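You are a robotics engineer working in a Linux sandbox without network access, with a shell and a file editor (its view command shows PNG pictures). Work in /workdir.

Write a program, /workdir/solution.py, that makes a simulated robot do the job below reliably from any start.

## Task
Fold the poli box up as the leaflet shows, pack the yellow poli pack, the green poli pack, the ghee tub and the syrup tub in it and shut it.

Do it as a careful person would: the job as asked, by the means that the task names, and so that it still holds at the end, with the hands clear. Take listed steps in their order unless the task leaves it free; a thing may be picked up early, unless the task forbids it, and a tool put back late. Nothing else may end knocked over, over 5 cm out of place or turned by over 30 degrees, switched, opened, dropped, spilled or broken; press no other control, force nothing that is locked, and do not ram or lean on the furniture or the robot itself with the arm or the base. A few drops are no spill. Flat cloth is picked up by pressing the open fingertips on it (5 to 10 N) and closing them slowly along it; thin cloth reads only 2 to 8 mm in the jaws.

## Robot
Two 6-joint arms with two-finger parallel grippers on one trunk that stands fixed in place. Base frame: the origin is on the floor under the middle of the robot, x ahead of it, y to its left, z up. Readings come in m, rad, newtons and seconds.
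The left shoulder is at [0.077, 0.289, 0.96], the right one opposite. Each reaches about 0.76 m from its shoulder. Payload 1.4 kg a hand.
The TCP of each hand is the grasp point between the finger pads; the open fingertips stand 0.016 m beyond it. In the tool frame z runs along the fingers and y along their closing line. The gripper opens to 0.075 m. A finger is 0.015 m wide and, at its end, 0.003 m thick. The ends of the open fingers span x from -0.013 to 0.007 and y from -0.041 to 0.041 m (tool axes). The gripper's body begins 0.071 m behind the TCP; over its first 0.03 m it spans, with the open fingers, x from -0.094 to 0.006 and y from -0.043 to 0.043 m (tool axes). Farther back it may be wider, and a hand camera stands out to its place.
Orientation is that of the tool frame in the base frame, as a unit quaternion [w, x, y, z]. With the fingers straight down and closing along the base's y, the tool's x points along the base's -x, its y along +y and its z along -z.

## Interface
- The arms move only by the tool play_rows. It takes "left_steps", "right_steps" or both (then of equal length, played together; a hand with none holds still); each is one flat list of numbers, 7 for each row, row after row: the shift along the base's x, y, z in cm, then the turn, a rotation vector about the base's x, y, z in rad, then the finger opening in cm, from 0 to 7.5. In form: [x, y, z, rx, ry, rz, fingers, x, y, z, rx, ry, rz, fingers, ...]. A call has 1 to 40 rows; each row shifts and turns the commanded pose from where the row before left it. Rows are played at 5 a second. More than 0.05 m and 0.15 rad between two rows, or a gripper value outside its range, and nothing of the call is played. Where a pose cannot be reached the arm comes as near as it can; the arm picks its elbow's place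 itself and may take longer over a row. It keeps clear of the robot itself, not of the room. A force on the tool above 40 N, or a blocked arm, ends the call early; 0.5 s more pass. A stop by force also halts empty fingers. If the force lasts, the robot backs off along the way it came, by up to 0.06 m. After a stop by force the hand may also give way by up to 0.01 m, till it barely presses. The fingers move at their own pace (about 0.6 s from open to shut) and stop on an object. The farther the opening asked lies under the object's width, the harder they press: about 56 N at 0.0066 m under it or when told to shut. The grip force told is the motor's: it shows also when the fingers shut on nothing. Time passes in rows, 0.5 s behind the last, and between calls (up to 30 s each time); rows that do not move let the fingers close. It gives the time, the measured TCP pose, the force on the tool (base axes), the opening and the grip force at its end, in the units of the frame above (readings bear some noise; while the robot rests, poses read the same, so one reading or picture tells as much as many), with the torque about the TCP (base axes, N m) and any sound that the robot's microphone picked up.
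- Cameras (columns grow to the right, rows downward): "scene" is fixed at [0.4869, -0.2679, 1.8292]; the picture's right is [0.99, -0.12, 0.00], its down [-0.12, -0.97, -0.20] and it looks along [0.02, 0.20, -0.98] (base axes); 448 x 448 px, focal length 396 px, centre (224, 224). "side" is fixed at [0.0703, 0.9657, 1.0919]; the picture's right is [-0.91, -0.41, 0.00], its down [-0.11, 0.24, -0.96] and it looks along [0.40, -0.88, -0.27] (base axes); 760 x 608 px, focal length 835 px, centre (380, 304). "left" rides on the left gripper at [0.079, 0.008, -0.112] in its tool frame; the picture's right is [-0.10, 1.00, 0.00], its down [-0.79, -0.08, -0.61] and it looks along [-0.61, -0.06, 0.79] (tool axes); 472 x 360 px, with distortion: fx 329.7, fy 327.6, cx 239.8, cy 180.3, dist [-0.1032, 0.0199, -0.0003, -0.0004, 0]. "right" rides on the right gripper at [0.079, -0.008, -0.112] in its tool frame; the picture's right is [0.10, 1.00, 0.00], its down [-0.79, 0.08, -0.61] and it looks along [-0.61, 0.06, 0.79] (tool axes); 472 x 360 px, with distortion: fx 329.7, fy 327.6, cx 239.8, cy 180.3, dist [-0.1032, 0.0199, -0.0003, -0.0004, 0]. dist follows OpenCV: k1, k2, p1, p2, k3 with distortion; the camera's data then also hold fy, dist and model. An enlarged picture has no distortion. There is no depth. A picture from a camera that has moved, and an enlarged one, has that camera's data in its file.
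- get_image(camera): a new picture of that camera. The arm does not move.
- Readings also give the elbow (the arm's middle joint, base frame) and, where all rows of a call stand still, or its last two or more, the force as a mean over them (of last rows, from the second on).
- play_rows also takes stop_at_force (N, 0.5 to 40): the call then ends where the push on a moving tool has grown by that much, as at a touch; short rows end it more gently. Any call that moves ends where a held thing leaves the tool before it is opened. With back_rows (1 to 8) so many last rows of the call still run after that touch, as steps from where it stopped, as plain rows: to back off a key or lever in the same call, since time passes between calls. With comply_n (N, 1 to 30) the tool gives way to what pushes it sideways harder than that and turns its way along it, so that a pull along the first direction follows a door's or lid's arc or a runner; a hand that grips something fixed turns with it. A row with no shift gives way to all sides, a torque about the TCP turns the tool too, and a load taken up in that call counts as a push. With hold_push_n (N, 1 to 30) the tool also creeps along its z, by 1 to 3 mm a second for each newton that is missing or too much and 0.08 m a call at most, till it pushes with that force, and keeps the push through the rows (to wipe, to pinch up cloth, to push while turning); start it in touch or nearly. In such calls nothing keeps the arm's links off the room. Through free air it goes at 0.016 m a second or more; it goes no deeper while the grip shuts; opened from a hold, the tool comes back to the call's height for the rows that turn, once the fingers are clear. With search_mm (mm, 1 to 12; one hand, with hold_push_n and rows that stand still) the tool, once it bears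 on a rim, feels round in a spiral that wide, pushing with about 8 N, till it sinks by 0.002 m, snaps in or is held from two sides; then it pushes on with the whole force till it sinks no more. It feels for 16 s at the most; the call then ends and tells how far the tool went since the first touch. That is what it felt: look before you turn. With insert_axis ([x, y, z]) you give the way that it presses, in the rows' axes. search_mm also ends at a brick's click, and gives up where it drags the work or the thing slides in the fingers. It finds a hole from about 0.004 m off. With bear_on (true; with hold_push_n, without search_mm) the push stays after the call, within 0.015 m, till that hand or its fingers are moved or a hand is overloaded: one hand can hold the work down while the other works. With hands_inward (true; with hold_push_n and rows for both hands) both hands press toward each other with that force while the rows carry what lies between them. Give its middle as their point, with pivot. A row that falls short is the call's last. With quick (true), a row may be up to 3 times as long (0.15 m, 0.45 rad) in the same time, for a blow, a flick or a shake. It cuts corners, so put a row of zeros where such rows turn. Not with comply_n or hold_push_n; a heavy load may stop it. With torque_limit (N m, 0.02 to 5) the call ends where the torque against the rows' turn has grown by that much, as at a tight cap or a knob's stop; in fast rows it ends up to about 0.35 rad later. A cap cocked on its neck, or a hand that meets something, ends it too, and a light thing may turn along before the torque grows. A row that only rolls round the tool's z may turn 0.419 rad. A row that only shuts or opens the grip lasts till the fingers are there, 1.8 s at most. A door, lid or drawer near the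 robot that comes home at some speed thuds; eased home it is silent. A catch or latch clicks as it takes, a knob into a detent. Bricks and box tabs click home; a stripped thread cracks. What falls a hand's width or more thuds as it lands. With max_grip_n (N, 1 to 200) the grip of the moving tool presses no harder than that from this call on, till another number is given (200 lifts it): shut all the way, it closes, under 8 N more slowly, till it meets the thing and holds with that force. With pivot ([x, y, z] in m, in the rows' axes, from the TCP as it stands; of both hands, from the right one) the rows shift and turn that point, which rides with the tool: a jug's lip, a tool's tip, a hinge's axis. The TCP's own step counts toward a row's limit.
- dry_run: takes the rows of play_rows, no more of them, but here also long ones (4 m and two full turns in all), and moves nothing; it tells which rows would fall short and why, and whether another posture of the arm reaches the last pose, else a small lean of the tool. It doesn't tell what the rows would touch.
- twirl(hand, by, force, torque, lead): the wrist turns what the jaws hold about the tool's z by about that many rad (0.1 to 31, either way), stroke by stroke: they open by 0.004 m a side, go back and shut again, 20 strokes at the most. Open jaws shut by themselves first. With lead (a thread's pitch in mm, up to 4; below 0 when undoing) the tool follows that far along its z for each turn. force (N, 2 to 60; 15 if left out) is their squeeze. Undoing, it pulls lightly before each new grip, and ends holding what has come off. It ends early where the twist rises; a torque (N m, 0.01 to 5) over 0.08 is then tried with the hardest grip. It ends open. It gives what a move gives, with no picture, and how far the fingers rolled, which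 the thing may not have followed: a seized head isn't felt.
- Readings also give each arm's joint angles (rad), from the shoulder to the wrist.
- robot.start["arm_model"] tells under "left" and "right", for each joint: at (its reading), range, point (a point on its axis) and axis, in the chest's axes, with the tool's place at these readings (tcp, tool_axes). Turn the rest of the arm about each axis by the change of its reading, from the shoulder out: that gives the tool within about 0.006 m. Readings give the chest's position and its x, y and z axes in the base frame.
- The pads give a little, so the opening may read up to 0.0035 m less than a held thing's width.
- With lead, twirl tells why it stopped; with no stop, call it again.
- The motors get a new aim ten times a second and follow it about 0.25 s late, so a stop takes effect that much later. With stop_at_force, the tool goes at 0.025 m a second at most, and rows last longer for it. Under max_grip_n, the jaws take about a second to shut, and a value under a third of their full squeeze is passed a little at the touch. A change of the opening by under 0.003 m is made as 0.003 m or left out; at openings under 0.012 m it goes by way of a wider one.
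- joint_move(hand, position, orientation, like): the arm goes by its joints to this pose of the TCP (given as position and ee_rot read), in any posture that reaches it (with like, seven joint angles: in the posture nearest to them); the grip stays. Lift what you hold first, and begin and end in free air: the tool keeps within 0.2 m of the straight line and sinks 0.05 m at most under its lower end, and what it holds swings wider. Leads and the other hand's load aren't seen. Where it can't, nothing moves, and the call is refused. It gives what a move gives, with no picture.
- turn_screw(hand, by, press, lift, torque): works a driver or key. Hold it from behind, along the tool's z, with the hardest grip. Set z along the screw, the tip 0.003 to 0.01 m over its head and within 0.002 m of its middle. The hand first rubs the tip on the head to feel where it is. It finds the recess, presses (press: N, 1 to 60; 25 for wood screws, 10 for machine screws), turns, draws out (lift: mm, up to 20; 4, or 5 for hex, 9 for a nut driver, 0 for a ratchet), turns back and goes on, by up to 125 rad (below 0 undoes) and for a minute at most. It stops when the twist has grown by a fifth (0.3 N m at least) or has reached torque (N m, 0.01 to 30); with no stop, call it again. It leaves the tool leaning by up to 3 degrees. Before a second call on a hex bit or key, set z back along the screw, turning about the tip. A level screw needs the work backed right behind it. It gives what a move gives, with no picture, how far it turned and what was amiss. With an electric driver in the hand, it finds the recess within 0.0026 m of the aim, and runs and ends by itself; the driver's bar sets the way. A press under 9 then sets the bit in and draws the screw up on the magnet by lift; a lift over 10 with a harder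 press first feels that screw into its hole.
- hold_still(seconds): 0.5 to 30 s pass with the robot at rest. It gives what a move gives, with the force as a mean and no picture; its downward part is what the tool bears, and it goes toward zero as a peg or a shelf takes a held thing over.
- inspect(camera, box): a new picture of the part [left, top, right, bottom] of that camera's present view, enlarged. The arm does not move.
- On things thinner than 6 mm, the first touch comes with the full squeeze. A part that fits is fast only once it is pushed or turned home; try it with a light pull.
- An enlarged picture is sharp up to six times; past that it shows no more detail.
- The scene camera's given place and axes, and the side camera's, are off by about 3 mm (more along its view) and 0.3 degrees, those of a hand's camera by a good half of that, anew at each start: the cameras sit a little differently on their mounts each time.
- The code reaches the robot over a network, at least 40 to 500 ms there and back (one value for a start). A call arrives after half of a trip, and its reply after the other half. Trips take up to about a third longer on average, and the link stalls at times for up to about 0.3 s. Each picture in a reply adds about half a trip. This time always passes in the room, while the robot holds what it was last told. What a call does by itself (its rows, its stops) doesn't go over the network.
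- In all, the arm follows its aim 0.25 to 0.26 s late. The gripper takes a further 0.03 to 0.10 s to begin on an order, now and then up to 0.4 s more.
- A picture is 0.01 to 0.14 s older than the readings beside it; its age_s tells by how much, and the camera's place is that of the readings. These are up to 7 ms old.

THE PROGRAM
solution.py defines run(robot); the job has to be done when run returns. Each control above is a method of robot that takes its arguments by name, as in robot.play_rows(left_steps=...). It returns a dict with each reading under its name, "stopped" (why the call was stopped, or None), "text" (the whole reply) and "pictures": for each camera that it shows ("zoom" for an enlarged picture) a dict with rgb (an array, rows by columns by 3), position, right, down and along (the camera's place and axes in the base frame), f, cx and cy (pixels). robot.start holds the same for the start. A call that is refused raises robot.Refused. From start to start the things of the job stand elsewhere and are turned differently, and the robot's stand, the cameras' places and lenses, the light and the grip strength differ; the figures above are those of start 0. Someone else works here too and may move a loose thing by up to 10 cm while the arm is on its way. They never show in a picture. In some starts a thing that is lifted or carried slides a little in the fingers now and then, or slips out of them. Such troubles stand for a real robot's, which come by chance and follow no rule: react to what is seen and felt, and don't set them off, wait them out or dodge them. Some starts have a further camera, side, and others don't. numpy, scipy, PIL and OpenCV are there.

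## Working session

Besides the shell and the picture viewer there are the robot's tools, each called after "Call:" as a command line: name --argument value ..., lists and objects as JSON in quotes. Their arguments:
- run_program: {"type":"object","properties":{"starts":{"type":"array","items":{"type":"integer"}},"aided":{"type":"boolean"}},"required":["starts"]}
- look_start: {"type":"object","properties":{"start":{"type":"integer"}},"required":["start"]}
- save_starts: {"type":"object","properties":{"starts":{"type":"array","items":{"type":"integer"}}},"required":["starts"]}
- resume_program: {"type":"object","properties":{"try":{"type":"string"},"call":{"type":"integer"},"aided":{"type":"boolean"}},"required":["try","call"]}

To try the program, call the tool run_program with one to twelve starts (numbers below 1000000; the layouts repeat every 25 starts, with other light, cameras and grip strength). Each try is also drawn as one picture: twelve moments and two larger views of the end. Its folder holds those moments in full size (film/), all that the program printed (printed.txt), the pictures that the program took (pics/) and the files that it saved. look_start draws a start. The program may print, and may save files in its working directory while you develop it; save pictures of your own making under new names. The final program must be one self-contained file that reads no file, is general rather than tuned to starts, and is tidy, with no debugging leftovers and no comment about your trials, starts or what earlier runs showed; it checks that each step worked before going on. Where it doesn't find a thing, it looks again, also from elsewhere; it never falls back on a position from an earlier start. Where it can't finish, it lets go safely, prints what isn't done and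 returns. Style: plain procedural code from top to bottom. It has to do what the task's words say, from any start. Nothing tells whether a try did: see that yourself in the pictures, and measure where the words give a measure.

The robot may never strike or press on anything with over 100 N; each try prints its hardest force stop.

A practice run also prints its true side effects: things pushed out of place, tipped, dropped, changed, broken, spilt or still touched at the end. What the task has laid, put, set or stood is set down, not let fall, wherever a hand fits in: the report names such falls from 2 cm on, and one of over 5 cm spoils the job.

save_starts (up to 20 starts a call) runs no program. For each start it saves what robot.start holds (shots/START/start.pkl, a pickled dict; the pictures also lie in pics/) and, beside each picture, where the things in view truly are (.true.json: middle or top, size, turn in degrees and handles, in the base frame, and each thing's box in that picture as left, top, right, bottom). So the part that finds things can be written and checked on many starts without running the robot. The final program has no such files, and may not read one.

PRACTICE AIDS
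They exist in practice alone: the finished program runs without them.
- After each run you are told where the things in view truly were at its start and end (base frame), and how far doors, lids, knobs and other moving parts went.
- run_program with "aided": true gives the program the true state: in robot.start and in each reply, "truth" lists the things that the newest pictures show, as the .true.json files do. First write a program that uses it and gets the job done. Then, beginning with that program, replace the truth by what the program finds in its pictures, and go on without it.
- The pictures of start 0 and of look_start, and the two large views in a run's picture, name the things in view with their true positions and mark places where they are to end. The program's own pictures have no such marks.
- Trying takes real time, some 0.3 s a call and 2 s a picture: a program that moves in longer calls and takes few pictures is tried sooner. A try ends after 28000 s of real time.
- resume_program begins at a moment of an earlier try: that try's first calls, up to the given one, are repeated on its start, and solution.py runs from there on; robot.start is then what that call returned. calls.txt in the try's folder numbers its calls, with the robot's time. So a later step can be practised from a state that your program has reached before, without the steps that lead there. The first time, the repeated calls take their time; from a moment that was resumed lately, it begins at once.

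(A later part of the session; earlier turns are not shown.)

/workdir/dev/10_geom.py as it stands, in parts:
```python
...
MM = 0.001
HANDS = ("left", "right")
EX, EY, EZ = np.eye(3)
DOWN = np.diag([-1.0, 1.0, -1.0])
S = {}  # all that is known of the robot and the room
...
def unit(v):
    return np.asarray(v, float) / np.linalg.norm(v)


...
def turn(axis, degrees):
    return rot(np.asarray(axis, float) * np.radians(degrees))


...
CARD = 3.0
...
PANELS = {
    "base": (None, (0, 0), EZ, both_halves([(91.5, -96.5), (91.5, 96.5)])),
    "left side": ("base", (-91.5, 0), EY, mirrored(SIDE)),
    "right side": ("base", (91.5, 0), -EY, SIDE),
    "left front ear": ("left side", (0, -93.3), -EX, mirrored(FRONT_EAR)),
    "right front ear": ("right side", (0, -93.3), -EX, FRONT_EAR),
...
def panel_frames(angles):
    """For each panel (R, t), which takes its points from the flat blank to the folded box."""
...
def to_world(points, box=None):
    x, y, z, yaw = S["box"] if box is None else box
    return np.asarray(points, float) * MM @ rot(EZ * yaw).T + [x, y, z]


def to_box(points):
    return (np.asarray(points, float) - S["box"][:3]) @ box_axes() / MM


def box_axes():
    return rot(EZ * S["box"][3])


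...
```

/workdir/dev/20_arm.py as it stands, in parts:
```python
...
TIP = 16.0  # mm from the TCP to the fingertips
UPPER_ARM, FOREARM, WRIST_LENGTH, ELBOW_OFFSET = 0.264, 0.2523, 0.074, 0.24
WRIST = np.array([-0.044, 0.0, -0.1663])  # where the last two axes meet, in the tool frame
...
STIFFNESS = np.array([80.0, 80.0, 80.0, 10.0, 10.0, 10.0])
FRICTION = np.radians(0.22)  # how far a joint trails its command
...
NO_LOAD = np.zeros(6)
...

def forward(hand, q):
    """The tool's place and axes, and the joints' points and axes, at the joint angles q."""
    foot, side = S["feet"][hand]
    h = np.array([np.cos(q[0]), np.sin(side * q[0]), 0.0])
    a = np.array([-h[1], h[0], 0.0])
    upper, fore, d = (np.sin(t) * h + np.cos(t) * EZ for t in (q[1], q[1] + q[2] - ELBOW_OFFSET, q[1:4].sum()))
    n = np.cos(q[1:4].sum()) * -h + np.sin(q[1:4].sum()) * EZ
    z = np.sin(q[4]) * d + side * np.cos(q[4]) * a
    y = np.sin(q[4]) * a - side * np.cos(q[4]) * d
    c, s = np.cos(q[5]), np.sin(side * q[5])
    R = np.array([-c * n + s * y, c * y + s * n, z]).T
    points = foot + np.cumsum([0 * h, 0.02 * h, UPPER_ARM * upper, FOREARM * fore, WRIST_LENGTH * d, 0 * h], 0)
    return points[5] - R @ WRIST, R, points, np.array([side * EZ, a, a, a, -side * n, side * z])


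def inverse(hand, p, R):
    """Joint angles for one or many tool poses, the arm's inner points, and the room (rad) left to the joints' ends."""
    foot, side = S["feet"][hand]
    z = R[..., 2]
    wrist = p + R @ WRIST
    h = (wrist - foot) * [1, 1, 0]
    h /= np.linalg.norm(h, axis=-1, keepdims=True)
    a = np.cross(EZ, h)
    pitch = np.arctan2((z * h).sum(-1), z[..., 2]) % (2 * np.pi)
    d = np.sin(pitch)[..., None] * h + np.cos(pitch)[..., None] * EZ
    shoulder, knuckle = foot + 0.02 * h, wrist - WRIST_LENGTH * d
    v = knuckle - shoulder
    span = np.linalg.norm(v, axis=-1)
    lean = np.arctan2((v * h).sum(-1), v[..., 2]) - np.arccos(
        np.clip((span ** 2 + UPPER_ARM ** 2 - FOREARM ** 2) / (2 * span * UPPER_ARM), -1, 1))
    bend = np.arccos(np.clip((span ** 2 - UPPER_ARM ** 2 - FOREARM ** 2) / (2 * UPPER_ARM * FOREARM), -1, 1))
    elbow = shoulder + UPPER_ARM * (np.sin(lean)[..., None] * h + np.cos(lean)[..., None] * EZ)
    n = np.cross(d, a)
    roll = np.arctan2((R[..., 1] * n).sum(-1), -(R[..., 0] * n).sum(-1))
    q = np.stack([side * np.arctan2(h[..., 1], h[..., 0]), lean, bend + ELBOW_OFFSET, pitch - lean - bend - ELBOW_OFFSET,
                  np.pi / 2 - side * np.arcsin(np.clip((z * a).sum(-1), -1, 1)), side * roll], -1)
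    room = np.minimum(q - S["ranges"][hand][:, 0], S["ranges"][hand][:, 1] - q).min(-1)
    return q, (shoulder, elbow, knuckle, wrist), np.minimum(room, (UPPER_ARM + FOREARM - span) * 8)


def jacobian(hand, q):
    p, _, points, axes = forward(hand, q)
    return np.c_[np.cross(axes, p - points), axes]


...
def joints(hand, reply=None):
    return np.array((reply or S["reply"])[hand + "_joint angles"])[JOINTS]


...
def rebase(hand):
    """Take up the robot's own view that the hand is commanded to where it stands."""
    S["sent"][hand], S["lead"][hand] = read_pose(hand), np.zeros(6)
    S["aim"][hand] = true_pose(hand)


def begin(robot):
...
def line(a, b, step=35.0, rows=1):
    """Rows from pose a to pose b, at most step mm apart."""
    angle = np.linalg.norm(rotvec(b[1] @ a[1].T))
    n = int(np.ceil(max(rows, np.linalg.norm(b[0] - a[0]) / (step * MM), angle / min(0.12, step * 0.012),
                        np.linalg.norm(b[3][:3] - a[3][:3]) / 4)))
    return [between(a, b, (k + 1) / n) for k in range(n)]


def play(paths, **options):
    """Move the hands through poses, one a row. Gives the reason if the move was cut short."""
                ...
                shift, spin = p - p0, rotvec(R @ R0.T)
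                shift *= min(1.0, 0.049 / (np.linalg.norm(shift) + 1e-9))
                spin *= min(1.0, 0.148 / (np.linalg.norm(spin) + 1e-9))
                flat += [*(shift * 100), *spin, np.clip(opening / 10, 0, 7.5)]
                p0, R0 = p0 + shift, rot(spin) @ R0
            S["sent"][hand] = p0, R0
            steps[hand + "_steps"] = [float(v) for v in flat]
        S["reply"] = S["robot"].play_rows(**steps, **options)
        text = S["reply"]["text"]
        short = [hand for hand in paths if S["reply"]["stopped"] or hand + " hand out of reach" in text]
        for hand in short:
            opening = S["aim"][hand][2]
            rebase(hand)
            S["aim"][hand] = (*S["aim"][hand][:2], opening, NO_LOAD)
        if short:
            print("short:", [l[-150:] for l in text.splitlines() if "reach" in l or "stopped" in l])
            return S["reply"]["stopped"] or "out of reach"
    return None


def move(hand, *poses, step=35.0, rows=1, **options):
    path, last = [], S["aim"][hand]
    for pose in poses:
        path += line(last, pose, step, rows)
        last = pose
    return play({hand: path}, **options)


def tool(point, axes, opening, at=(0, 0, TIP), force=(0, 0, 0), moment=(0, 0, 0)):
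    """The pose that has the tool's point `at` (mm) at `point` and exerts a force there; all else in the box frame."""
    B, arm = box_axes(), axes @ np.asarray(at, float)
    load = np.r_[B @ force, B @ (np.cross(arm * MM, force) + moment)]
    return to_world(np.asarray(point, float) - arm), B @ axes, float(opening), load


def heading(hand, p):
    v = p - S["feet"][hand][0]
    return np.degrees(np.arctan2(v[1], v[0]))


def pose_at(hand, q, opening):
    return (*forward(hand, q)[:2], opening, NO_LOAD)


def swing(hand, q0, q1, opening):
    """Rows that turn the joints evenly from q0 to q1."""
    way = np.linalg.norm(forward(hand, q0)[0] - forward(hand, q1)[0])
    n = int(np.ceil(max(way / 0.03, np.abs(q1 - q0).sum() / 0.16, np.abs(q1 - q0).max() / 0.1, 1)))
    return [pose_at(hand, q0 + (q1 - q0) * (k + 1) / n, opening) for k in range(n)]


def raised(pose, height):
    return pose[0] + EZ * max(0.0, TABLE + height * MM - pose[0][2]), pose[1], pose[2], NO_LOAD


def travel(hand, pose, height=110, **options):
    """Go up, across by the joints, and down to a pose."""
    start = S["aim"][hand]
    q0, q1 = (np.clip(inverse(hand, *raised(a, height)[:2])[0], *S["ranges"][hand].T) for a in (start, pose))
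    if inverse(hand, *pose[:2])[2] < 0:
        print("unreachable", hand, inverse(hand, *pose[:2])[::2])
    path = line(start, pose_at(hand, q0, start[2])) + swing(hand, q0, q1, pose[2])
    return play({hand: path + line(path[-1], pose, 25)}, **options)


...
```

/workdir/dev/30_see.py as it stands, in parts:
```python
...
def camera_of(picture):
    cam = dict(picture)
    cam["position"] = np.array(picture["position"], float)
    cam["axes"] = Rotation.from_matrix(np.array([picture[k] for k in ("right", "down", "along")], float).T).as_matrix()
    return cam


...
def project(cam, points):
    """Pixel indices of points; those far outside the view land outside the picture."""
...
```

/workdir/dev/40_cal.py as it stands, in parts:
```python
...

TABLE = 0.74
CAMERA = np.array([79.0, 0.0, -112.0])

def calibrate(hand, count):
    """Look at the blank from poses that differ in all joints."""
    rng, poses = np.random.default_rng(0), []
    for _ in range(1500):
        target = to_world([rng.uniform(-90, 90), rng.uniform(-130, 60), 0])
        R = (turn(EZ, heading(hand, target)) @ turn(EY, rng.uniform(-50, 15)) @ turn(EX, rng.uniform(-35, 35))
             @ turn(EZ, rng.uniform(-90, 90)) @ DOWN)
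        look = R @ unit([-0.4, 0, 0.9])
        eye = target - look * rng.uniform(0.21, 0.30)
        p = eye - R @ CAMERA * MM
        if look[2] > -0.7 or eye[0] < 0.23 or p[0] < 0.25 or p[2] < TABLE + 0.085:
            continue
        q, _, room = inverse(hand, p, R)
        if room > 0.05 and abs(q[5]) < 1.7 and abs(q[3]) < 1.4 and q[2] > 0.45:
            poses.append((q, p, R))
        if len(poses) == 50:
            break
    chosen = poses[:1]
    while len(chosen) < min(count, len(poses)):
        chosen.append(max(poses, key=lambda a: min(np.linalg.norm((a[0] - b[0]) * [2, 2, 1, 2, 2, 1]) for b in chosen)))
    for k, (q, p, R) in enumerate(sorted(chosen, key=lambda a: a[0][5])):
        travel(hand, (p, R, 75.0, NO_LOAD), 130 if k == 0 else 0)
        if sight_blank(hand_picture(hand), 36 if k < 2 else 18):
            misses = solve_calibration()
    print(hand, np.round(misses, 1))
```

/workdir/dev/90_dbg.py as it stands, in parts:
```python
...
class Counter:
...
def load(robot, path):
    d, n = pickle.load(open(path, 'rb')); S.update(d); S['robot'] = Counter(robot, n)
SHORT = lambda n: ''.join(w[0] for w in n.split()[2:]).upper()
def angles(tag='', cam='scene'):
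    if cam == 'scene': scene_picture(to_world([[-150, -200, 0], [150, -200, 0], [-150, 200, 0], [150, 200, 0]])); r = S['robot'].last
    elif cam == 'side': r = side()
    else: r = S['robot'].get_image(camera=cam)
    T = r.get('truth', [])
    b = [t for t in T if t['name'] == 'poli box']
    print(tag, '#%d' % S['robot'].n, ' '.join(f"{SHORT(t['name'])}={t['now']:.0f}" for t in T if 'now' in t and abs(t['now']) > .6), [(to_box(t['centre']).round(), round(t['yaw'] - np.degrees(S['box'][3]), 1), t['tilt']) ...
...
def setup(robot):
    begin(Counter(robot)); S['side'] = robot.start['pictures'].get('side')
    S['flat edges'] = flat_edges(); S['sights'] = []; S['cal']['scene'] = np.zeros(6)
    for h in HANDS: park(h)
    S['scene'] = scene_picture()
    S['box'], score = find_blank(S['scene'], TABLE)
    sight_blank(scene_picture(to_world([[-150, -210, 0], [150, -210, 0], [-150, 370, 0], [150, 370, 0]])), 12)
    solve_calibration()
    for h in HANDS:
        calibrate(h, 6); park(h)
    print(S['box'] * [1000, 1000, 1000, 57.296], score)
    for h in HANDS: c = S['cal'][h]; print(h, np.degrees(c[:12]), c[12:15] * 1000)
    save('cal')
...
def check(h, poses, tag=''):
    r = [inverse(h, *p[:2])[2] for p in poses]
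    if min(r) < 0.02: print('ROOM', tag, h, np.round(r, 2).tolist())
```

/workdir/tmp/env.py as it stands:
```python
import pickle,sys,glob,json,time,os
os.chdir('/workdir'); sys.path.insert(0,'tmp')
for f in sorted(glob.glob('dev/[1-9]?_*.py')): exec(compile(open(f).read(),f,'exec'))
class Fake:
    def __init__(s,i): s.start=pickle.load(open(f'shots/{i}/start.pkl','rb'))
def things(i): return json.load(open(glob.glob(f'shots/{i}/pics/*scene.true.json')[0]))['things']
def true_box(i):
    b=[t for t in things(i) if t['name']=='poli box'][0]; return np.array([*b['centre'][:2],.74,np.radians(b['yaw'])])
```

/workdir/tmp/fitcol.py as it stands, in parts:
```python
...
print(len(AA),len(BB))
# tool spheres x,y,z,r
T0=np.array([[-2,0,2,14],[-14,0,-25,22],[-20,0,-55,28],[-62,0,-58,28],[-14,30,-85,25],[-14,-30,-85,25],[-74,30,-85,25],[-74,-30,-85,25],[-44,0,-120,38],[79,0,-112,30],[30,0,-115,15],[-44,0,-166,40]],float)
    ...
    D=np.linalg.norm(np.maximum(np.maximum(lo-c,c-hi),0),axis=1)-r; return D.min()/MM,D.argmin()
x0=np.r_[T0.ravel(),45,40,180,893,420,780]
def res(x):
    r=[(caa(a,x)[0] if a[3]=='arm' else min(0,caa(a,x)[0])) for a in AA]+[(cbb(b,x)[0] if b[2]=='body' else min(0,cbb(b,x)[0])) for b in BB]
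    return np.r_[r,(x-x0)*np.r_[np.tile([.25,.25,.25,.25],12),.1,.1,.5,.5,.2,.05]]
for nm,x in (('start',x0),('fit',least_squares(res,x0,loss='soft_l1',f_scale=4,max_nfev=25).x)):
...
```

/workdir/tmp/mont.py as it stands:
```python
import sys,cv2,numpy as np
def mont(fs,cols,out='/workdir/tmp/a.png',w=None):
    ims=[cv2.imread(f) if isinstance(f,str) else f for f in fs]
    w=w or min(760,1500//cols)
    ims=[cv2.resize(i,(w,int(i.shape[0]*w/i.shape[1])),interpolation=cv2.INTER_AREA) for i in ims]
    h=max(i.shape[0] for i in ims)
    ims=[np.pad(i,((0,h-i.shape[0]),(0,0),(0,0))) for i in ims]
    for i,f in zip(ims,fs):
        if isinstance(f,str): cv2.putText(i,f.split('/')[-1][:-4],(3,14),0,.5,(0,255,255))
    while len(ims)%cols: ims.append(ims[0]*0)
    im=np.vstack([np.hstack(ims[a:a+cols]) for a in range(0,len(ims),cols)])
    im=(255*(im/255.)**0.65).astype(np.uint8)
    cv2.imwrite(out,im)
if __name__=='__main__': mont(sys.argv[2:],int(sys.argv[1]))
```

Call:
run_program --starts '[0]' --aided true

```text
start 0: the program ran to its end; ended at 27 s after 9 calls; force stops 0; side effects: none; picture: runs/032_start0/film.png
truly, at the start (base frame, m): poli box middle [0.373, 0.09, 0.741], turned 49.0 degrees; poli pack middle [0.678, -0.099, 0.757], turned -55.0 degrees; poli box inside top [0.372, 0.091, 0.743], turned 49.0 degrees; poli pack middle [0.612, -0.145, 0.757], turned -55.0 degrees; ghee tub middle [0.516, -0.156, 0.759], turned -55.0 degrees; syrup tub middle [0.568, -0.23, 0.759], turned -55.0 degrees; poli box back wall middle [0.282, 0.17, 0.741], turned to -0.0 degrees (shut 90.0, open 0.0); poli box left side middle [0.297, 0.003, 0.741], turned to 0.0 degrees (shut 90.0, open 0.0); poli box left back ear middle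 [0.207, 0.082, 0.741], turned to 0.0 degrees (shut 90.0, open 0.0); poli box right side middle [0.449, 0.178, 0.741], turned to 0.0 degrees (shut 90.0, open 0.0); poli box right back ear middle [0.358, 0.256, 0.741], turned to 0.0 degrees (shut 90.0, open 0.0); poli box front wall middle [0.464, 0.011, 0.741], turned to -0.0 degrees (shut 90.0, open 0.0); poli box left front ear middle [0.39, -0.077, 0.741], turned to -0.0 degrees (shut 90.0, open 0.0); poli box lid middle [0.195, 0.245, 0.741], turned to 0.0 degrees (shut 90.0, open 0.0); poli box wall top middle [0.485, -0.007, 0.741], turned to -0.0 degrees (shut 90.0, open 0.0); poli box left lid wing middle [0.123, 0.168, 0.741], turned to 0.0 degrees (shut 90.0, open 0.0)
truly, at the end (base frame, m): poli box middle [0.373, 0.09, 0.741], turned 49.0 degrees; poli pack middle [0.678, -0.099, 0.757], turned -55.0 degrees; poli box inside top [0.372, 0.091, 0.743], turned 49.0 degrees; poli pack middle [0.612, -0.145, 0.757], turned -55.0 degrees; ghee tub middle [0.516, -0.156, 0.759], turned -55.0 degrees; syrup tub middle [0.568, -0.23, 0.759], turned -55.0 degrees; poli box right side middle [0.449, 0.178, 0.741], turned to 0.0 degrees (shut 90.0, open 0.0); poli box front wall middle [0.464, 0.011, 0.741], turned to -0.0 degrees (shut 90.0, open 0.0); poli box right front ear middle [0.542, 0.097, 0.741], turned to -0.0 degrees (shut 90.0, open 0.0); poli box wall top middle [0.485, -0.007, 0.741], turned to -0.0 degrees (shut 90.0, open 0.0); poli box right back ear middle [0.358, 0.256, 0.741], turned to 0.0 degrees (shut 90.0, open 0.0); poli box back wall middle [0.282, 0.17, 0.741], turned to -0.0 degrees (shut 90.0, open 0.0); poli box inner wall middle [0.505, -0.025, 0.741], turned to 0.0 degrees (shut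 90.0, open 0.0); poli box left side middle [0.297, 0.003, 0.741], turned to 0.0 degrees (shut 90.0, open 0.0); poli box left front ear middle [0.39, -0.077, 0.741], turned to -0.0 degrees (shut 90.0, open 0.0); poli box left back ear middle [0.207, 0.082, 0.741], turned to 0.0 degrees (shut 90.0, open 0.0)
truly, parts that move: poli box back wall turns from 90 (shut) to 0 (open) degrees: -0 at the start, -0 to -0 on the way, -0 at the end; poli box left side turns from 90 (shut) to 0 (open) degrees: 0 at the start, 0 to 0 on the way, 0 at the end; poli box left back ear turns from 90 (shut) to 0 (open) degrees: 0 at the start, 0 to 0 on the way, 0 at the end; poli box right side turns from 90 (shut) to 0 (open) degrees: 0 at the start, 0 to 0 on the way, 0 at the end; poli box right back ear turns from 90 (shut) to 0 (open) degrees: 0 at the start, 0 to 0 on the way, 0 at the end; poli box front wall turns from 90 (shut) to 0 (open) degrees: -0 at the start, -0 to -0 on the way, -0 at the end; poli box left front ear turns from 90 (shut) to 0 (open) degrees: -0 at the start, -0 to -0 on the way, -0 at the end; poli box lid turns from 90 (shut) to 0 (open) degrees: 0 at the start, 0 to 0 on the way, 0 at the end
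```

```bash
cd /workdir; cat > tmp/ov.py <<'EOF'
exec(open('/workdir/tmp/env.py').read())
from mont import mont
out,s=pickle.load(open(glob.glob('runs/032*/arm.pkl')[0],'rb')); S.update(s); ims=[]
for pic,(p,R) in out:
    cam=camera_of(pic); im=(255*(cam['rgb']/255.)**.55).astype(np.uint8)[:,:,::-1].copy()
    sh,el,kn,wr=inverse('left',p,R)[1]
    P=np.array([el,kn,wr,p+R@[-.044,0,-.071],p+R@[0,0,-.071],p,p+R@[.079,.008,-.112]])
    uv=project(cam,P); cv2.polylines(im,[uv[:6].astype(np.int32)],False,(0,255,0))
    for c,u in zip(P,uv):
        d=(c-cam['position'])@cam['axes'][:,2]; cv2.circle(im,tuple(u.astype(int).tolist()),int(.03/d*cam['f']),(0,255,255))
    ims.append(im)
mont(ims,2,w=600)
EOF
python3 tmp/ov.py
```

```text
(no output)
```

View /workdir/tmp/a.png

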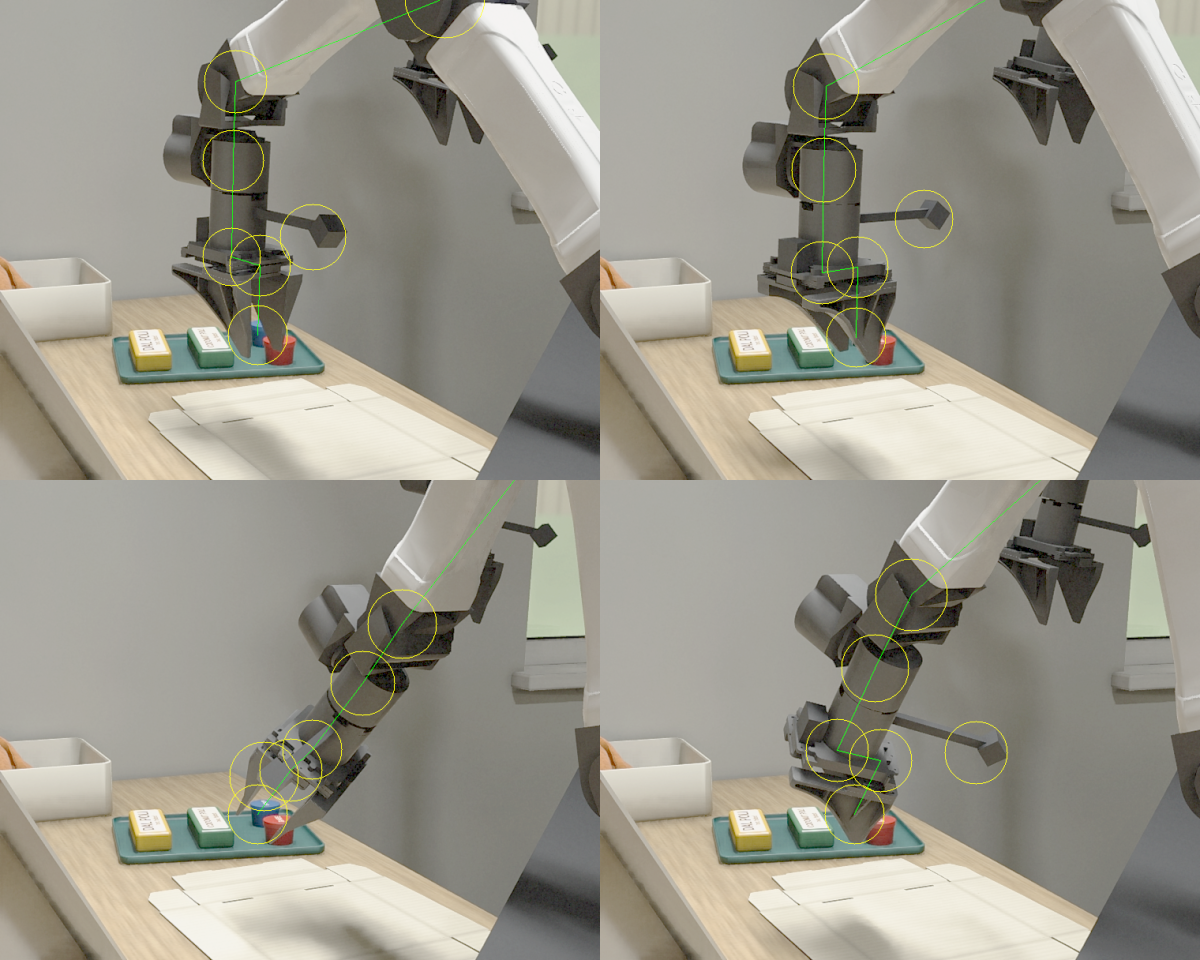

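```bash
cd /workdir; python3 - <<'EOF'
s=open('tmp/fitcol.py').read()
a=s.index('# tool spheres'); b=s.index('def caa')
s=s[:a]+'''T0=np.array([[-2,2,6,8],[-10,4,-18,13],[-8,8,-50,16],[-45,8,-45,18],[-75,8,-60,16],[-12,30,-80,20],[-76,30,-80,20],[-44,0,-85,30],[-44,0,-118,31],[-70,0,-100,20],[88,0,-112,22],[30,0,-122,10]],float)
def sph(rec,g,x):
    p,R,(sh,el,kn,wr)=rec; T=x[:48].reshape(-1,4).copy()
    T[:5,1]+=g/2; T[7:,1]=0
    T=np.vstack([T,T[:7]*[1,-1,1,1]])
    d=unit(wr-kn); a=unit(np.cross(EZ,wr-sh)); n=np.cross(d,a); f=unit(el-kn); u=np.cross(-f,a)
    C=[p+T[:,:3]*MM@R.T,[wr,wr+n*x[54]*MM,kn+d*x[57]*MM+n*x[58]*MM],[kn+(el-kn)*s+u*x[59]*MM for s in(.15,.3,.45,.6,.8,1)]]
    return np.vstack(C),np.r_[T[:,3],x[55],x[56],x[48],[x[49]]*6]*MM
'''+s[b:]
s=s.replace('45,40,180,893,420,780]','48,38,180,893,420,780,50,33,36,15,0,15]').replace('.1,.1,.5,.5,.2,.05]','.3,.3,.5,.5,.2,.05,.3,.3,.3,.3,.3,.3]').replace('[.25,.25,.25,.25]','[.5,.5,.5,.5]')
open('tmp/fitcol.py','w').write(s)
EOF
python3 tmp/fitcol.py
```

```text
167 141
start arm [-42.9 -30.7 -18.3  -7.8   6.7  18.8  31.8] body [-28.8 -22.  -19.3 -11.3  -2.1  33.9  56. ]
fit arm [-13.8  -5.3  -1.9   0.3   2.5   9.8  17.6] body [-31.3  -5.6  -2.   -1.8  -0.6  18.8  52. ]
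[[   5.7   38.7   22.     0.6]
 [ -10.9   10.8  -21.7    1. ]
 [  -6.8    5.4  -52.4    2.8]
 [ -44.1    9.7  -45.9    4.2]
 [ -83.2    7.6  -48.6    3.4]
 [   5.4   38.9  -79.9    3.1]
 [-100.9   49.8  -62.6    1.8]
 [ -34.     0.   -80.2   11.4]
 [ -44.3   -0.  -121.6   16.8]
 [ -79.2    0.   -92.7   10.7]
 [ 105.5    0.  -115.6    2. ]
 [  32.7   -0.  -118.7    5.6]]
[ 49.9  28.3 175.8 903.4 437.  779.2  69.4  31.3  35.6  10.4   4.1  19.5]
Counter({20: 123, 21: 35, 19: 16, 6: 14, 18: 12, 10: 10, 7: 6, 9: 6, 11: 5, 5: 4, 8: 4, 15: 3, 17: 3, 16: 3, 12: 2, 4: 2, 1: 2, 25: 1, 0: 1, 13: 1, 14: 1}) Counter({10: 11, 0: 11, 12: 11, 5: 7, 18: 6, 17: 4, 6: 4, 19: 4, 11: 3, 13: 2, 1: 1, 3: 1, 21: 1, 2: 1, 16: 1})
[(50, 10, [258.0, -209.0, 908.0]), (-31, 21, [311.0, 70.0, 782.0]), (49, 17, [256.0, 250.0, 908.0]), (18, 0, [218.0, 304.0, 828.0]), (52, 10, [279.0, 358.0, 938.0]), (19, 12, [215.0, 166.0, 914.0]), (-25, 19, [296.0, 136.0, 785.0]), (-14, 19, [293.0, -24.0, 824.0])]
```

```bash
cd /workdir
python3 - <<'EOF'
exec(open('/workdir/tmp/env.py').read())
import collections
c=collections.Counter()
for i in range(25):
    for f in glob.glob(f'shots/{i}/pics/*.true.json'):
        for t in json.load(open(f))['things']:
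            if not t['name'].startswith('poli'): c[t['name']]+=1
print(c)
for i in (0,7):
  for f in glob.glob(f'shots/{i}/pics/*scene.true.json'):
    for t in json.load(open(f))['things']:
        if not t['name'].startswith('poli box '): print({k:v for k,v in t.items() if k!='box'})
EOF
```

```text
Counter({'ghee tub': 100, 'syrup tub': 100, 'order tray': 20, 'box leaflet': 4})
{'name': 'poli box', 'centre': [0.373, 0.09, 0.741], 'size': [0.183, 0.193, 0.003], 'yaw': 49.0, 'tilt': 0, 'foot_top_z': [0.74, 0.743]}
{'name': 'poli pack', 'centre': [0.678, -0.099, 0.757], 'size': [0.125, 0.046, 0.026], 'yaw': -55.0, 'tilt': 0, 'foot_top_z': [0.744, 0.77]}
{'name': 'poli pack', 'centre': [0.612, -0.145, 0.757], 'size': [0.125, 0.046, 0.026], 'yaw': -55.0, 'tilt': 0, 'foot_top_z': [0.744, 0.77]}
{'name': 'ghee tub', 'centre': [0.516, -0.156, 0.759], 'size': [0.042, 0.042, 0.031], 'yaw': -55.0, 'tilt': 0, 'foot_top_z': [0.744, 0.775]}
{'name': 'syrup tub', 'centre': [0.568, -0.23, 0.759], 'size': [0.042, 0.042, 0.031], 'yaw': -55.0, 'tilt': 0, 'foot_top_z': [0.744, 0.775]}
{'name': 'poli box', 'centre': [0.359, -0.152, 0.741], 'size': [0.183, 0.193, 0.003], 'yaw': 3.0, 'tilt': 0, 'foot_top_z': [0.74, 0.743]}
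{'name': 'poli pack', 'centre': [0.31, -0.517, 0.757], 'size': [0.125, 0.046, 0.026], 'yaw': 92.0, 'tilt': 0, 'foot_top_z': [0.744, 0.77]}
{'name': 'poli pack', 'centre': [0.39, -0.514, 0.757], 'size': [0.125, 0.046, 0.026], 'yaw': 92.0, 'tilt': 0, 'foot_top_z': [0.744, 0.77]}
{'name': 'ghee tub', 'centre': [0.476, -0.556, 0.759], 'size': [0.042, 0.042, 0.031], 'yaw': 92.0, 'tilt': 0, 'foot_top_z': [0.744, 0.775]}
{'name': 'syrup tub', 'centre': [0.473, -0.466, 0.759], 'size': [0.042, 0.042, 0.031], 'yaw': 92.0, 'tilt': 0, 'foot_top_z': [0.744, 0.775]}
```

```bash
cd /workdir; python3 - <<'EOF'
s=open('dev/20_arm.py').read()
a=s.index('def forward(hand, q):'); b=s.index('def inverse(')
s=s[:a]+'''def forward(hand, q):
    """The tool's place and axes, and the joints' points and axes, at one or many sets of joint angles."""
    foot, side = S["feet"][hand]
    yaw, lean, bend, pitch, sway, roll = np.moveaxis(q, -1, 0)[..., None]
    h, a = np.cos(yaw) * EX + np.sin(side * yaw) * EY, np.cos(yaw) * EY - np.sin(side * yaw) * EX
    pitch = lean + bend + pitch
    upper, fore, d = (np.sin(t) * h + np.cos(t) * EZ for t in (lean, lean + bend - ELBOW_OFFSET, pitch))
    n = np.sin(pitch) * EZ - np.cos(pitch) * h
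    z = np.sin(sway) * d + side * np.cos(sway) * a
    y = np.sin(sway) * a - side * np.cos(sway) * d
    c, s = np.cos(roll), np.sin(side * roll)
    R = np.stack([s * y - c * n, c * y + s * n, z], -1)
    points = foot + np.cumsum(np.stack([0 * h, 0.02 * h, UPPER_ARM * upper, FOREARM * fore, WRIST_LENGTH * d, 0 * h], -2), -2)
    return points[..., 5, :] - R @ WRIST, R, points, np.stack([side * EZ + 0 * h, a, a, a, -side * n, side * z], -2)


'''+s[b:]
s=s.replace('''Joint angles for one or many tool poses, the arm's inner points, and the room (rad) left to the joints' ends.''','''Joint angles for one or many tool poses, and the room (rad) left to the joints' ends.''')
s=s.replace('''    elbow = shoulder + UPPER_ARM * (np.sin(lean)[..., None] * h + np.cos(lean)[..., None] * EZ)
''','')
s=s.replace("return q, (shoulder, elbow, knuckle, wrist), np.minimum","return q, np.minimum")
s=s.replace("    return np.c_[np.cross(axes, p - points), axes]\n","    return np.concatenate([np.cross(axes, p[..., None, :] - points), axes], -1)\n")
a=s.index('        text = S["reply"]["text"]'); b=s.index('    return None')
s=s[:a]+'''        if S["reply"]["stopped"] or "hand out of reach" in S["reply"]["text"]:
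            for hand in paths:
                opening = S["aim"][hand][2]
                rebase(hand)
                S["aim"][hand] = (*S["aim"][hand][:2], opening, NO_LOAD)
            print("short:", [l[-150:] for l in S["reply"]["text"].splitlines() if "reach" in l or "stopped" in l])
            return S["reply"]["stopped"] or "out of reach"
'''+s[b:]
a=s.index('def travel(')
s=s[:a].rstrip()+'\n'
open('dev/20_arm.py','w').write(s)
s=open('dev/40_cal.py').read()
s=s.replace('q, _, room = inverse','q, room = inverse').replace('TABLE = 0.74\n','')
open('dev/40_cal.py','w').write(s)
s=open('dev/10_geom.py').read()
s=s.replace('DOWN = np','TABLE = 0.74\nDOWN = np')
open('dev/10_geom.py','w').write(s)
s=open('dev/90_dbg.py').read()
s=s.replace("inverse(h, *p[:2])[2]","inverse(h, *p[:2])[1]")
s=s.replace("begin(Counter(robot)); S['side']","begin(Counter(robot)); S['room'] = {}; S['angles'] = dict.fromkeys(PANELS, 0.0); S['side']")
s=s.replace("S.update(d); S['robot']","S.update(d); S.setdefault('room', {}); S.setdefault('angles', dict.fromkeys(PANELS, 0.0)); S['robot']")
open('dev/90_dbg.py','w').write(s)
EOF
cat > dev/25_plan.py <<'EOF'


# ---------------------------------------------------------------- keeping clear
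# The arms are modelled as balls, obstacles as convex solids (A, b), which hold the points x with A x <= b.

# x, y, z and radius in the tool frame (mm); a finger's y counts from its pad
FINGER_BALLS = np.array([
    (-1, 2, 11, 5), (3, 3, -2, 5), (-17, 3, -1, 6), (2, 5, -20, 7), (-31, 5, -19, 8), (0, 7, -40, 9), (-24, 7, -42, 12),
    (-48, 7, -36, 10), (-70, 8, -52, 11), (-88, 9, -58, 11), (-6, 11, -60, 14)], float)
HAND_BALLS = np.array([
    (-10, 30, -80, 20), (-10, -30, -80, 20), (-80, 32, -76, 22), (-80, -32, -76, 22), (-44, 24, -80, 24), (-44, -24, -80, 24),
    (-44, 0, -118, 33), (-74, 0, -98, 20), (88, 0, -113, 24), (48, 0, -119, 12), (12, 0, -124, 12)], float)
RADII = MM * np.r_[FINGER_BALLS[:, 3], FINGER_BALLS[:, 3], HAND_BALLS[:, 3], 35, 38, 50, [36] * 6]
TIP_BALLS = [0, len(FINGER_BALLS)]
BIG_BALLS = np.r_[TIP_BALLS, 6, 6 + len(FINGER_BALLS), np.flatnonzero(RADII > 0.0125)]
FRONT_BALLS = np.arange(2 * len(FINGER_BALLS) + len(HAND_BALLS))
PARKED = np.array([-0.35, 0.1, 1.55, 1.3, np.pi / 2, 0.0])


def other(hand):
    return HANDS[1 - HANDS.index(hand)]


def block(centre, axes, half):
    A = np.vstack([axes.T, -axes.T])
    return A, A @ centre + np.r_[half, half]


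SHELF = block(np.array([0.06, 0, 0.841]), np.eye(3), [0.12, 0.438, 0.063])


def slab(name, frames):
    """A panel of the box as an obstacle."""
    outline = cv2.convexHull(np.array(PANELS[name][3], np.float32))[:, 0].astype(float)
    sides = np.roll(outline, -1, 0) - outline
    A = np.vstack([np.c_[sides[:, 1], -sides[:, 0], 0 * sides[:, 0]] / np.linalg.norm(sides, axis=1)[:, None], EZ, -EZ])
    b = np.r_[(A[:-2, :2] * outline).sum(1), CARD, 0] * MM
    R, t = frames[name]
    A = A @ (box_axes() @ R).T
    return A, b + A @ to_world(t)


def panels(skip=(), **changes):
    """The raised panels as obstacles."""
    frames = panel_frames({**S["angles"], **changes})
    return [slab(name, frames) for name, (R, t) in frames.items() if name not in skip and (R[2, 2] < 0.99 or t[2] > 8)]


def balls(hand, q, opening):
    """The middles of the arm's balls, at one or many sets of joint angles."""
    p, R, points, axes = forward(hand, q)
    finger = FINGER_BALLS[:, :3] + np.asarray(opening, float)[..., None, None] / 2 * EY
    local = np.concatenate([finger, finger * [1, -1, 1], HAND_BALLS[:, :3] + 0 * finger[..., :1, :]], -2) * MM
    elbow, knuckle, wrist = (points[..., k, :] for k in (2, 3, 4))
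    above = np.cross(knuckle - elbow, axes[..., 1, :]) / FOREARM
    links = [wrist, wrist - S["feet"][hand][1] * 0.066 * axes[..., 4, :], knuckle + 0.15 * (wrist - knuckle)]
    links += [knuckle + (elbow - knuckle) * s + 0.018 * above for s in (0.15, 0.3, 0.45, 0.6, 0.8, 1)]
    return np.concatenate([p[..., None, :] + local @ np.swapaxes(R, -1, -2), np.stack(links, -2)], -2), points


def distance(middles, solid):
    return ((middles @ solid[0].T - solid[1]).max(-1) - RADII).min(-1)


def assess(hand, paths, solids):
    """For paths of equal length: the least clearance (mm), and the balls as they stand and as they are commanded."""
    p, R, opening, load = (np.array([[pose[k] for pose in path] for path in paths]) for k in range(4))
    q, room = inverse(hand, p, R)
    command = q + (jacobian(hand, q) @ load[..., None])[..., 0] / STIFFNESS
    room = np.minimum(room, np.minimum(command - S["ranges"][hand][:, 0], S["ranges"][hand][:, 1] - command).min(-1))
    (middles, points), (sent, _) = balls(hand, q, opening), balls(hand, command, opening)
    gaps = [(room - 0.03) * 0.25, (room > 0.03) - 0.5, np.delete(middles[..., 2] - RADII, TIP_BALLS, -1).min(-1) - TABLE + 0.012]
    gaps += [distance(middles, solid) for solid in (SHELF, *S["room"].values(), *solids)] + [distance(sent, SHELF)]
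    upper_arm = np.stack([points[..., 1, :] + (points[..., 2, :] - points[..., 1, :]) * s for s in (-0.15, 0.1, 0.35, 0.6)], -2)
    own = np.linalg.norm(middles[..., FRONT_BALLS, None, :] - upper_arm[..., None, :, :], axis=-1).min(-1)
    gaps.append((own - RADII[FRONT_BALLS]).min(-1) - 0.05)
    return np.min(gaps, (0, 2)) / MM, np.concatenate([middles, sent], 1)


def apart(one, many):
    """The least distance (mm) between the balls of one path and those of each of many paths."""
    a, b = one[:, BIG_BALLS].reshape(-1, 3), many[:, :, BIG_BALLS]
    d = np.sqrt(np.maximum((a * a).sum(1) + (b * b).sum(-1)[..., None] - 2 * b @ a.T, 0)) - np.tile(RADII[BIG_BALLS], len(one))
    return (d.min(-1) - RADII[BIG_BALLS]).min((1, 2)) / MM


def rank(options, solids, enough=20):
    """Options are (cost, hand, path, details). Gives those that are clear, best first, with merit and balls."""
    ranked = []
    for hand in HANDS:
        own = [option for option in options if option[1] == hand]
        if own:
            gaps, middles = assess(hand, [option[2] for option in own], solids)
            ranked += [(min(g, enough) - option[0], option, m) for g, m, option in zip(gaps, middles, own) if g > 0]
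    return sorted(ranked, key=lambda entry: -entry[0])


def choose(works, holds):
    """The best pair of ranked options, one for each hand, in which the arms keep clear of each other."""
    best = (-np.inf, None, None)
    for hand in HANDS:
        partners = [entry for entry in holds if entry[1][1] != hand][:500]
        if partners:
            merits, middles = np.array([entry[0] for entry in partners]), np.array([entry[2] for entry in partners])
            for merit, option, own in [entry for entry in works if entry[1][1] == hand][:25]:
                gaps = apart(own[::max(1, len(own) // 12)], middles)
                total = np.where(gaps > 0, merit + merits + np.minimum(gaps, 30), -np.inf)
                if total.max() > best[0]:
                    best = total.max(), option, partners[total.argmax()][1]
    return best


def travel(hand, pose, height=90, solids=None, **options):
    """Go up, across by the joints, and down to a pose, by the lowest way that is clear."""
    start = S["aim"][hand]
    rest = assess(other(hand), [[S["aim"][other(hand)]]], [])[1]
    solids = panels() if solids is None and "box" in S else solids or []
    best = (-np.inf, None)
    for lift in (height, height + 50, height + 110, height + 170):
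        q0, q1 = (np.clip(inverse(hand, *raised(a, lift)[:2])[0], *S["ranges"][hand].T) for a in (start, pose))
        middle = (q0 + q1) / 2
        for via in (middle, middle - [0, 0.35, 0, -0.2, 0, 0], (middle + PARKED) / 2):
            across = swing(hand, q0, via, pose[2]) + swing(hand, via, q1, pose[2])
            middles = balls(hand, inverse(hand, *(np.array([a[k] for a in across]) for k in (0, 1)))[0], [a[2] for a in across])[0]
            clear = min(min(distance(middles, solid).min() for solid in (SHELF, *S["room"].values(), *solids)) / MM,
                        apart(middles, rest)[0], ((middles[..., 2] - RADII).min() - TABLE) / MM - 25, 25)
            if clear > best[0] + 2:
                best = clear, line(start, pose_at(hand, q0, start[2])) + across
            if clear >= 25:
                break
        if best[0] >= 25:
            break
    if best[0] < 5:
        print("tight travel", hand, best[0])
    return play({hand: best[1] + line(best[1][-1], pose, 25)}, **options)


def park(hand):
    """Lift the hand and put it out of the way."""
    travel(hand, pose_at(hand, PARKED, S["aim"][hand][2]), 130)
    if np.abs(inverse(hand, *S["sent"][hand])[0] - joints(hand)).max() > 3 * FRICTION:
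        print("resync", hand, np.degrees(inverse(hand, *S["sent"][hand])[0] - joints(hand)))
        rebase(hand)
EOF
cat > dev/50_fold.py <<'EOF'


# ---------------------------------------------------------------- folding

TORQUE = 1.6  # what a crease needs to go on folding, N mm for each mm of its length


def springs_back_to(angle):
    return max(0.0, 0.62 * (angle - 13))


def on_panel(name, point, angle=None):
    """Where a point of the flat blank is now, or would be with its panel at this angle."""
    R, t = panel_frames(S["angles"] if angle is None else {**S["angles"], name: angle})[name]
    return R @ np.asarray(point, float) + t


def facing(out, flip):
    """Tool axes with the fingers straight down, closing along a direction."""
    return np.array([np.cross(flip * out, -EZ), flip * out, -EZ]).T


def pad_corner(axes, side, opening):
    """The lowest corner of a finger's pad, in the tool frame."""
    return np.array([np.clip(-40 * axes[2, 0], -5, 4), side * opening / 2, TIP])


def holds_at(places, press, push=(0, 0, 0)):
    """Options for pressing the blank on the table with shut fingers, at places (cost, x, y)."""
    options = []
    for hand in HANDS:
        for cost, x, y in places:
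            ahead = turn(EZ, heading(hand, to_world([x, y, 0])) - np.degrees(S["box"][3]))
            for tilt, sway in ((0, 0), (15, -15), (15, 15), (22, 0), (32, -15), (32, 15), (35, 0), (46, 0)):
                for roll in (-90, -45, 0, 45, 90):
                    axes = ahead @ turn(EY, -tilt) @ turn(EX, sway) @ turn(EZ, roll) @ DOWN
                    pose = tool((x, y, CARD + 2 + tilt / 15), axes, 0, force=np.add(push, -EZ * press))
                    options.append((cost + tilt / 12 + abs(sway) / 15 + abs(roll) / 60, hand, [pose], press))
    return options


def take_hold(hold):
    _, hand, (pose,), press = hold
    loose = (*pose[:3], NO_LOAD)
    travel(hand, (pose[0] + EZ * 0.012, *loose[1:]))
    move(hand, loose, loaded(pose, -EZ * press), step=4)


def loaded(pose, force):
    """The pose with a force (base frame) at the fingertips."""
    return (*pose[:3], np.r_[force, np.cross(pose[1][:, 2] * TIP * MM, force)])


def work(hand, poses, hold, step=5.0, rows=1):
    """Move one hand while the other holds the blank down and against its push."""
    path, last = [], S["aim"][hand]
    for pose in poses:
        path += line(last, pose, step, rows)
        last = pose
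    held = [loaded(hold[2][0], -0.65 * pose[3][:3] * [1, 1, 0] - EZ * hold[3]) for pose in path]
    return play({hand: path, hold[1]: held})


def edge_tool(name, edge, upright):
    """Gives a function for poses in which a pad takes a panel's free edge round its crease."""
    _, point, axis, _ = PANELS[name]
    out = np.cross(EZ, axis)
    side, width = np.sign(upright[:, 1] @ out), (edge - [*point, 0]) @ out
    need = TORQUE * 186

    def pose(angle, share=0.0, push=0.0, wedge=3.0, under=0.0, off=0.0, down=0.0, opening=75.0):
        axes, M = turn(axis, -wedge) @ upright, turn(axis, angle)
        past = angle > 90 - wedge
        along = M @ out if past else turn(axis, 90 - wedge) @ out
        tip = on_panel(name, edge, angle) - under * along + off * out
        force = M @ (EZ * share * need / (width - under * past) - out * push) - EZ * down
        return tool(tip, axes, opening, pad_corner(axes, side, opening), force)
    return pose


def side_strokes(pose):
    """Three strokes, each from where the one before has left the side."""
    first = [pose(0, off=8, under=-10), pose(0, off=8), pose(0, off=7, down=4), pose(0, 0, 2, down=4), pose(0, 0, 12, down=4),
             pose(0, 0, 12), pose(6, 0.5, 12), pose(13, 1, 12), pose(19, 1, 12), pose(12, 0.4, 4), pose(3, off=8)]
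    second = [pose(0, wedge=15, off=8, under=-3), pose(0, wedge=15, off=7, down=4), pose(0, 0, 2, 15, down=4),
              pose(0, 0, 10, 15, down=4), pose(3, 0, 10, 15, 2.5), pose(10, 0.5, 10, 15, 2.5), pose(18, 1, 10, 15, 2.5),
              pose(30, 1, 7, 15, 2.5), pose(42, 1, 4, 15, 2.5), pose(52, 1, 2, 15, 2.5), pose(35, 0.4, 1, 15, 2.5),
              pose(20, wedge=15, under=4, off=9)]
    third = [pose(24, wedge=15, under=12, off=8), pose(24, 0, 1, 15, 12), pose(37, 0.5, 2, 15, 12), pose(50, 1, 1, 15, 12)]
    third += [pose(a, 1, 0, np.interp(a, (75, 160), (15, 5)), 12, opening=np.interp(a, (75, 130), (75, 40))) for a in range(62, 159, 12)]
    third += [pose(a, (a - 92) / 66, 0, 5, 12, opening=40) for a in (140, 120, 100)] + [pose(88, 0, 0, 5, 8, 9, opening=40)]
    return first, second, third


def plan_side(name):
    sign = np.sign(PANELS[name][1][0])
    works = []
    for y in (-70, -35, 0, 35, 70):
        for flip in (-1, 1):
            for lean in (-40, -25, -12, 0, 12, 25, 40):
                strokes = side_strokes(edge_tool(name, np.array([sign * 139.6, y, 0]), turn(EX, lean) @ facing(EX, flip)))
                keys = [strokes[0][k] for k in (0, 4)] + [strokes[1][k] for k in (3, 8)] + [strokes[2][k] for k in (5, 8, 10, 12)]
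                works += [(abs(lean) / 3 + abs(y) / 30, hand, keys, strokes) for hand in HANDS]
    moving = [name, name.replace("side", "front ear"), name.replace("side", "back ear")]
    places = [(max(0, -sign * x - 20) / 5 + abs(y) / 40, x, y) for x in sign * np.array([-55, -30, -5, 15]) for y in (-75, -40, 0, 40, 75)]
    solids = panels() + panels(**{name: 120}) + panels(**{name: 165})
    return choose(rank(works, panels(moving)), rank(holds_at(places, 14, (sign * 8, 0, 0)), solids))
EOF
cat > tmp/t1.py <<'EOF'
exec(open('/workdir/tmp/env.py').read())
def desc(o):
    if o is None: return None
    p,R=o[2][min(1,len(o[2])-1)][:2]; q=inverse(o[1],p,R)[0]
    return o[1][0],round(o[0],1),to_box(p+R[:,2]*.016).round().tolist(),'tilt %d roll %d'%(np.degrees(np.arccos(-R[2,2])),np.degrees(q[5]))
for i in (0,7,10,13,17):
    begin(Fake(i)); S['room']={}; S['angles']=dict.fromkeys(PANELS,0.); S['box']=true_box(i)
    for n in ('right side','left side'):
        t=time.time(); m,w,h=plan_side(n); print(i,n,round(m,1),desc(w),desc(h),'%.1fs'%(time.time()-t)); S['angles'][n]=90
EOF
python3 tmp/t1.py
```

```text
0 right side 62.8 ('l', 2.3, [102.0, 70.0, 2.0], 'tilt 3 roll -24') ('r', 4.9, [-5.0, -75.0, 6.0], 'tilt 21 roll 35') 2.8s
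0 left side 56.6 ('r', 6.3, [-102.0, -65.0, 3.0], 'tilt 12 roll 71') ('l', np.float64(5.2), [30.0, 40.0, 6.0], 'tilt 21 roll -7') 3.9s
7 right side 62.1 ('r', 2.3, [102.0, -70.0, 2.0], 'tilt 3 roll 92') ('l', 5.2, [-5.0, 75.0, 6.0], 'tilt 21 roll 84') 3.5s
7 left side 39.9 ('r', 6.3, [-102.0, -65.0, 3.0], 'tilt 12 roll 85') ('l', 4.1, [5.0, 75.0, 6.0], 'tilt 21 roll -5') 1.2s
10 right side -inf None None 0.9s
10 left side 62.1 ('l', 2.3, [-102.0, 70.0, 2.0], 'tilt 3 roll 68') ('r', 5.5, [5.0, -75.0, 7.0], 'tilt 35 roll 42') 1.4s
13 right side 39.1 ('l', 9.5, [102.0, 40.0, 4.0], 'tilt 25 roll -20') ('r', np.float64(9.0), [-30.0, -75.0, 7.0], 'tilt 35 roll 78') 1.2s
13 left side 3.0 ('r', 15.7, [-102.0, -66.0, 5.0], 'tilt 40 roll 68') ('l', np.float64(3.5), [30.0, 0.0, 5.0], 'tilt 0 roll 79') 0.9s
17 right side 63.7 ('l', 0.0, [102.0, 0.0, 2.0], 'tilt 3 roll -4') ('r', 6.3, [-5.0, 75.0, 7.0], 'tilt 35 roll -85') 2.6s
17 left side 40.3 ('r', 6.3, [-102.0, 65.0, 3.0], 'tilt 12 roll -108') ('l', np.float64(6.9), [30.0, -75.0, 6.0], 'tilt 21 roll -46') 3.9s
```

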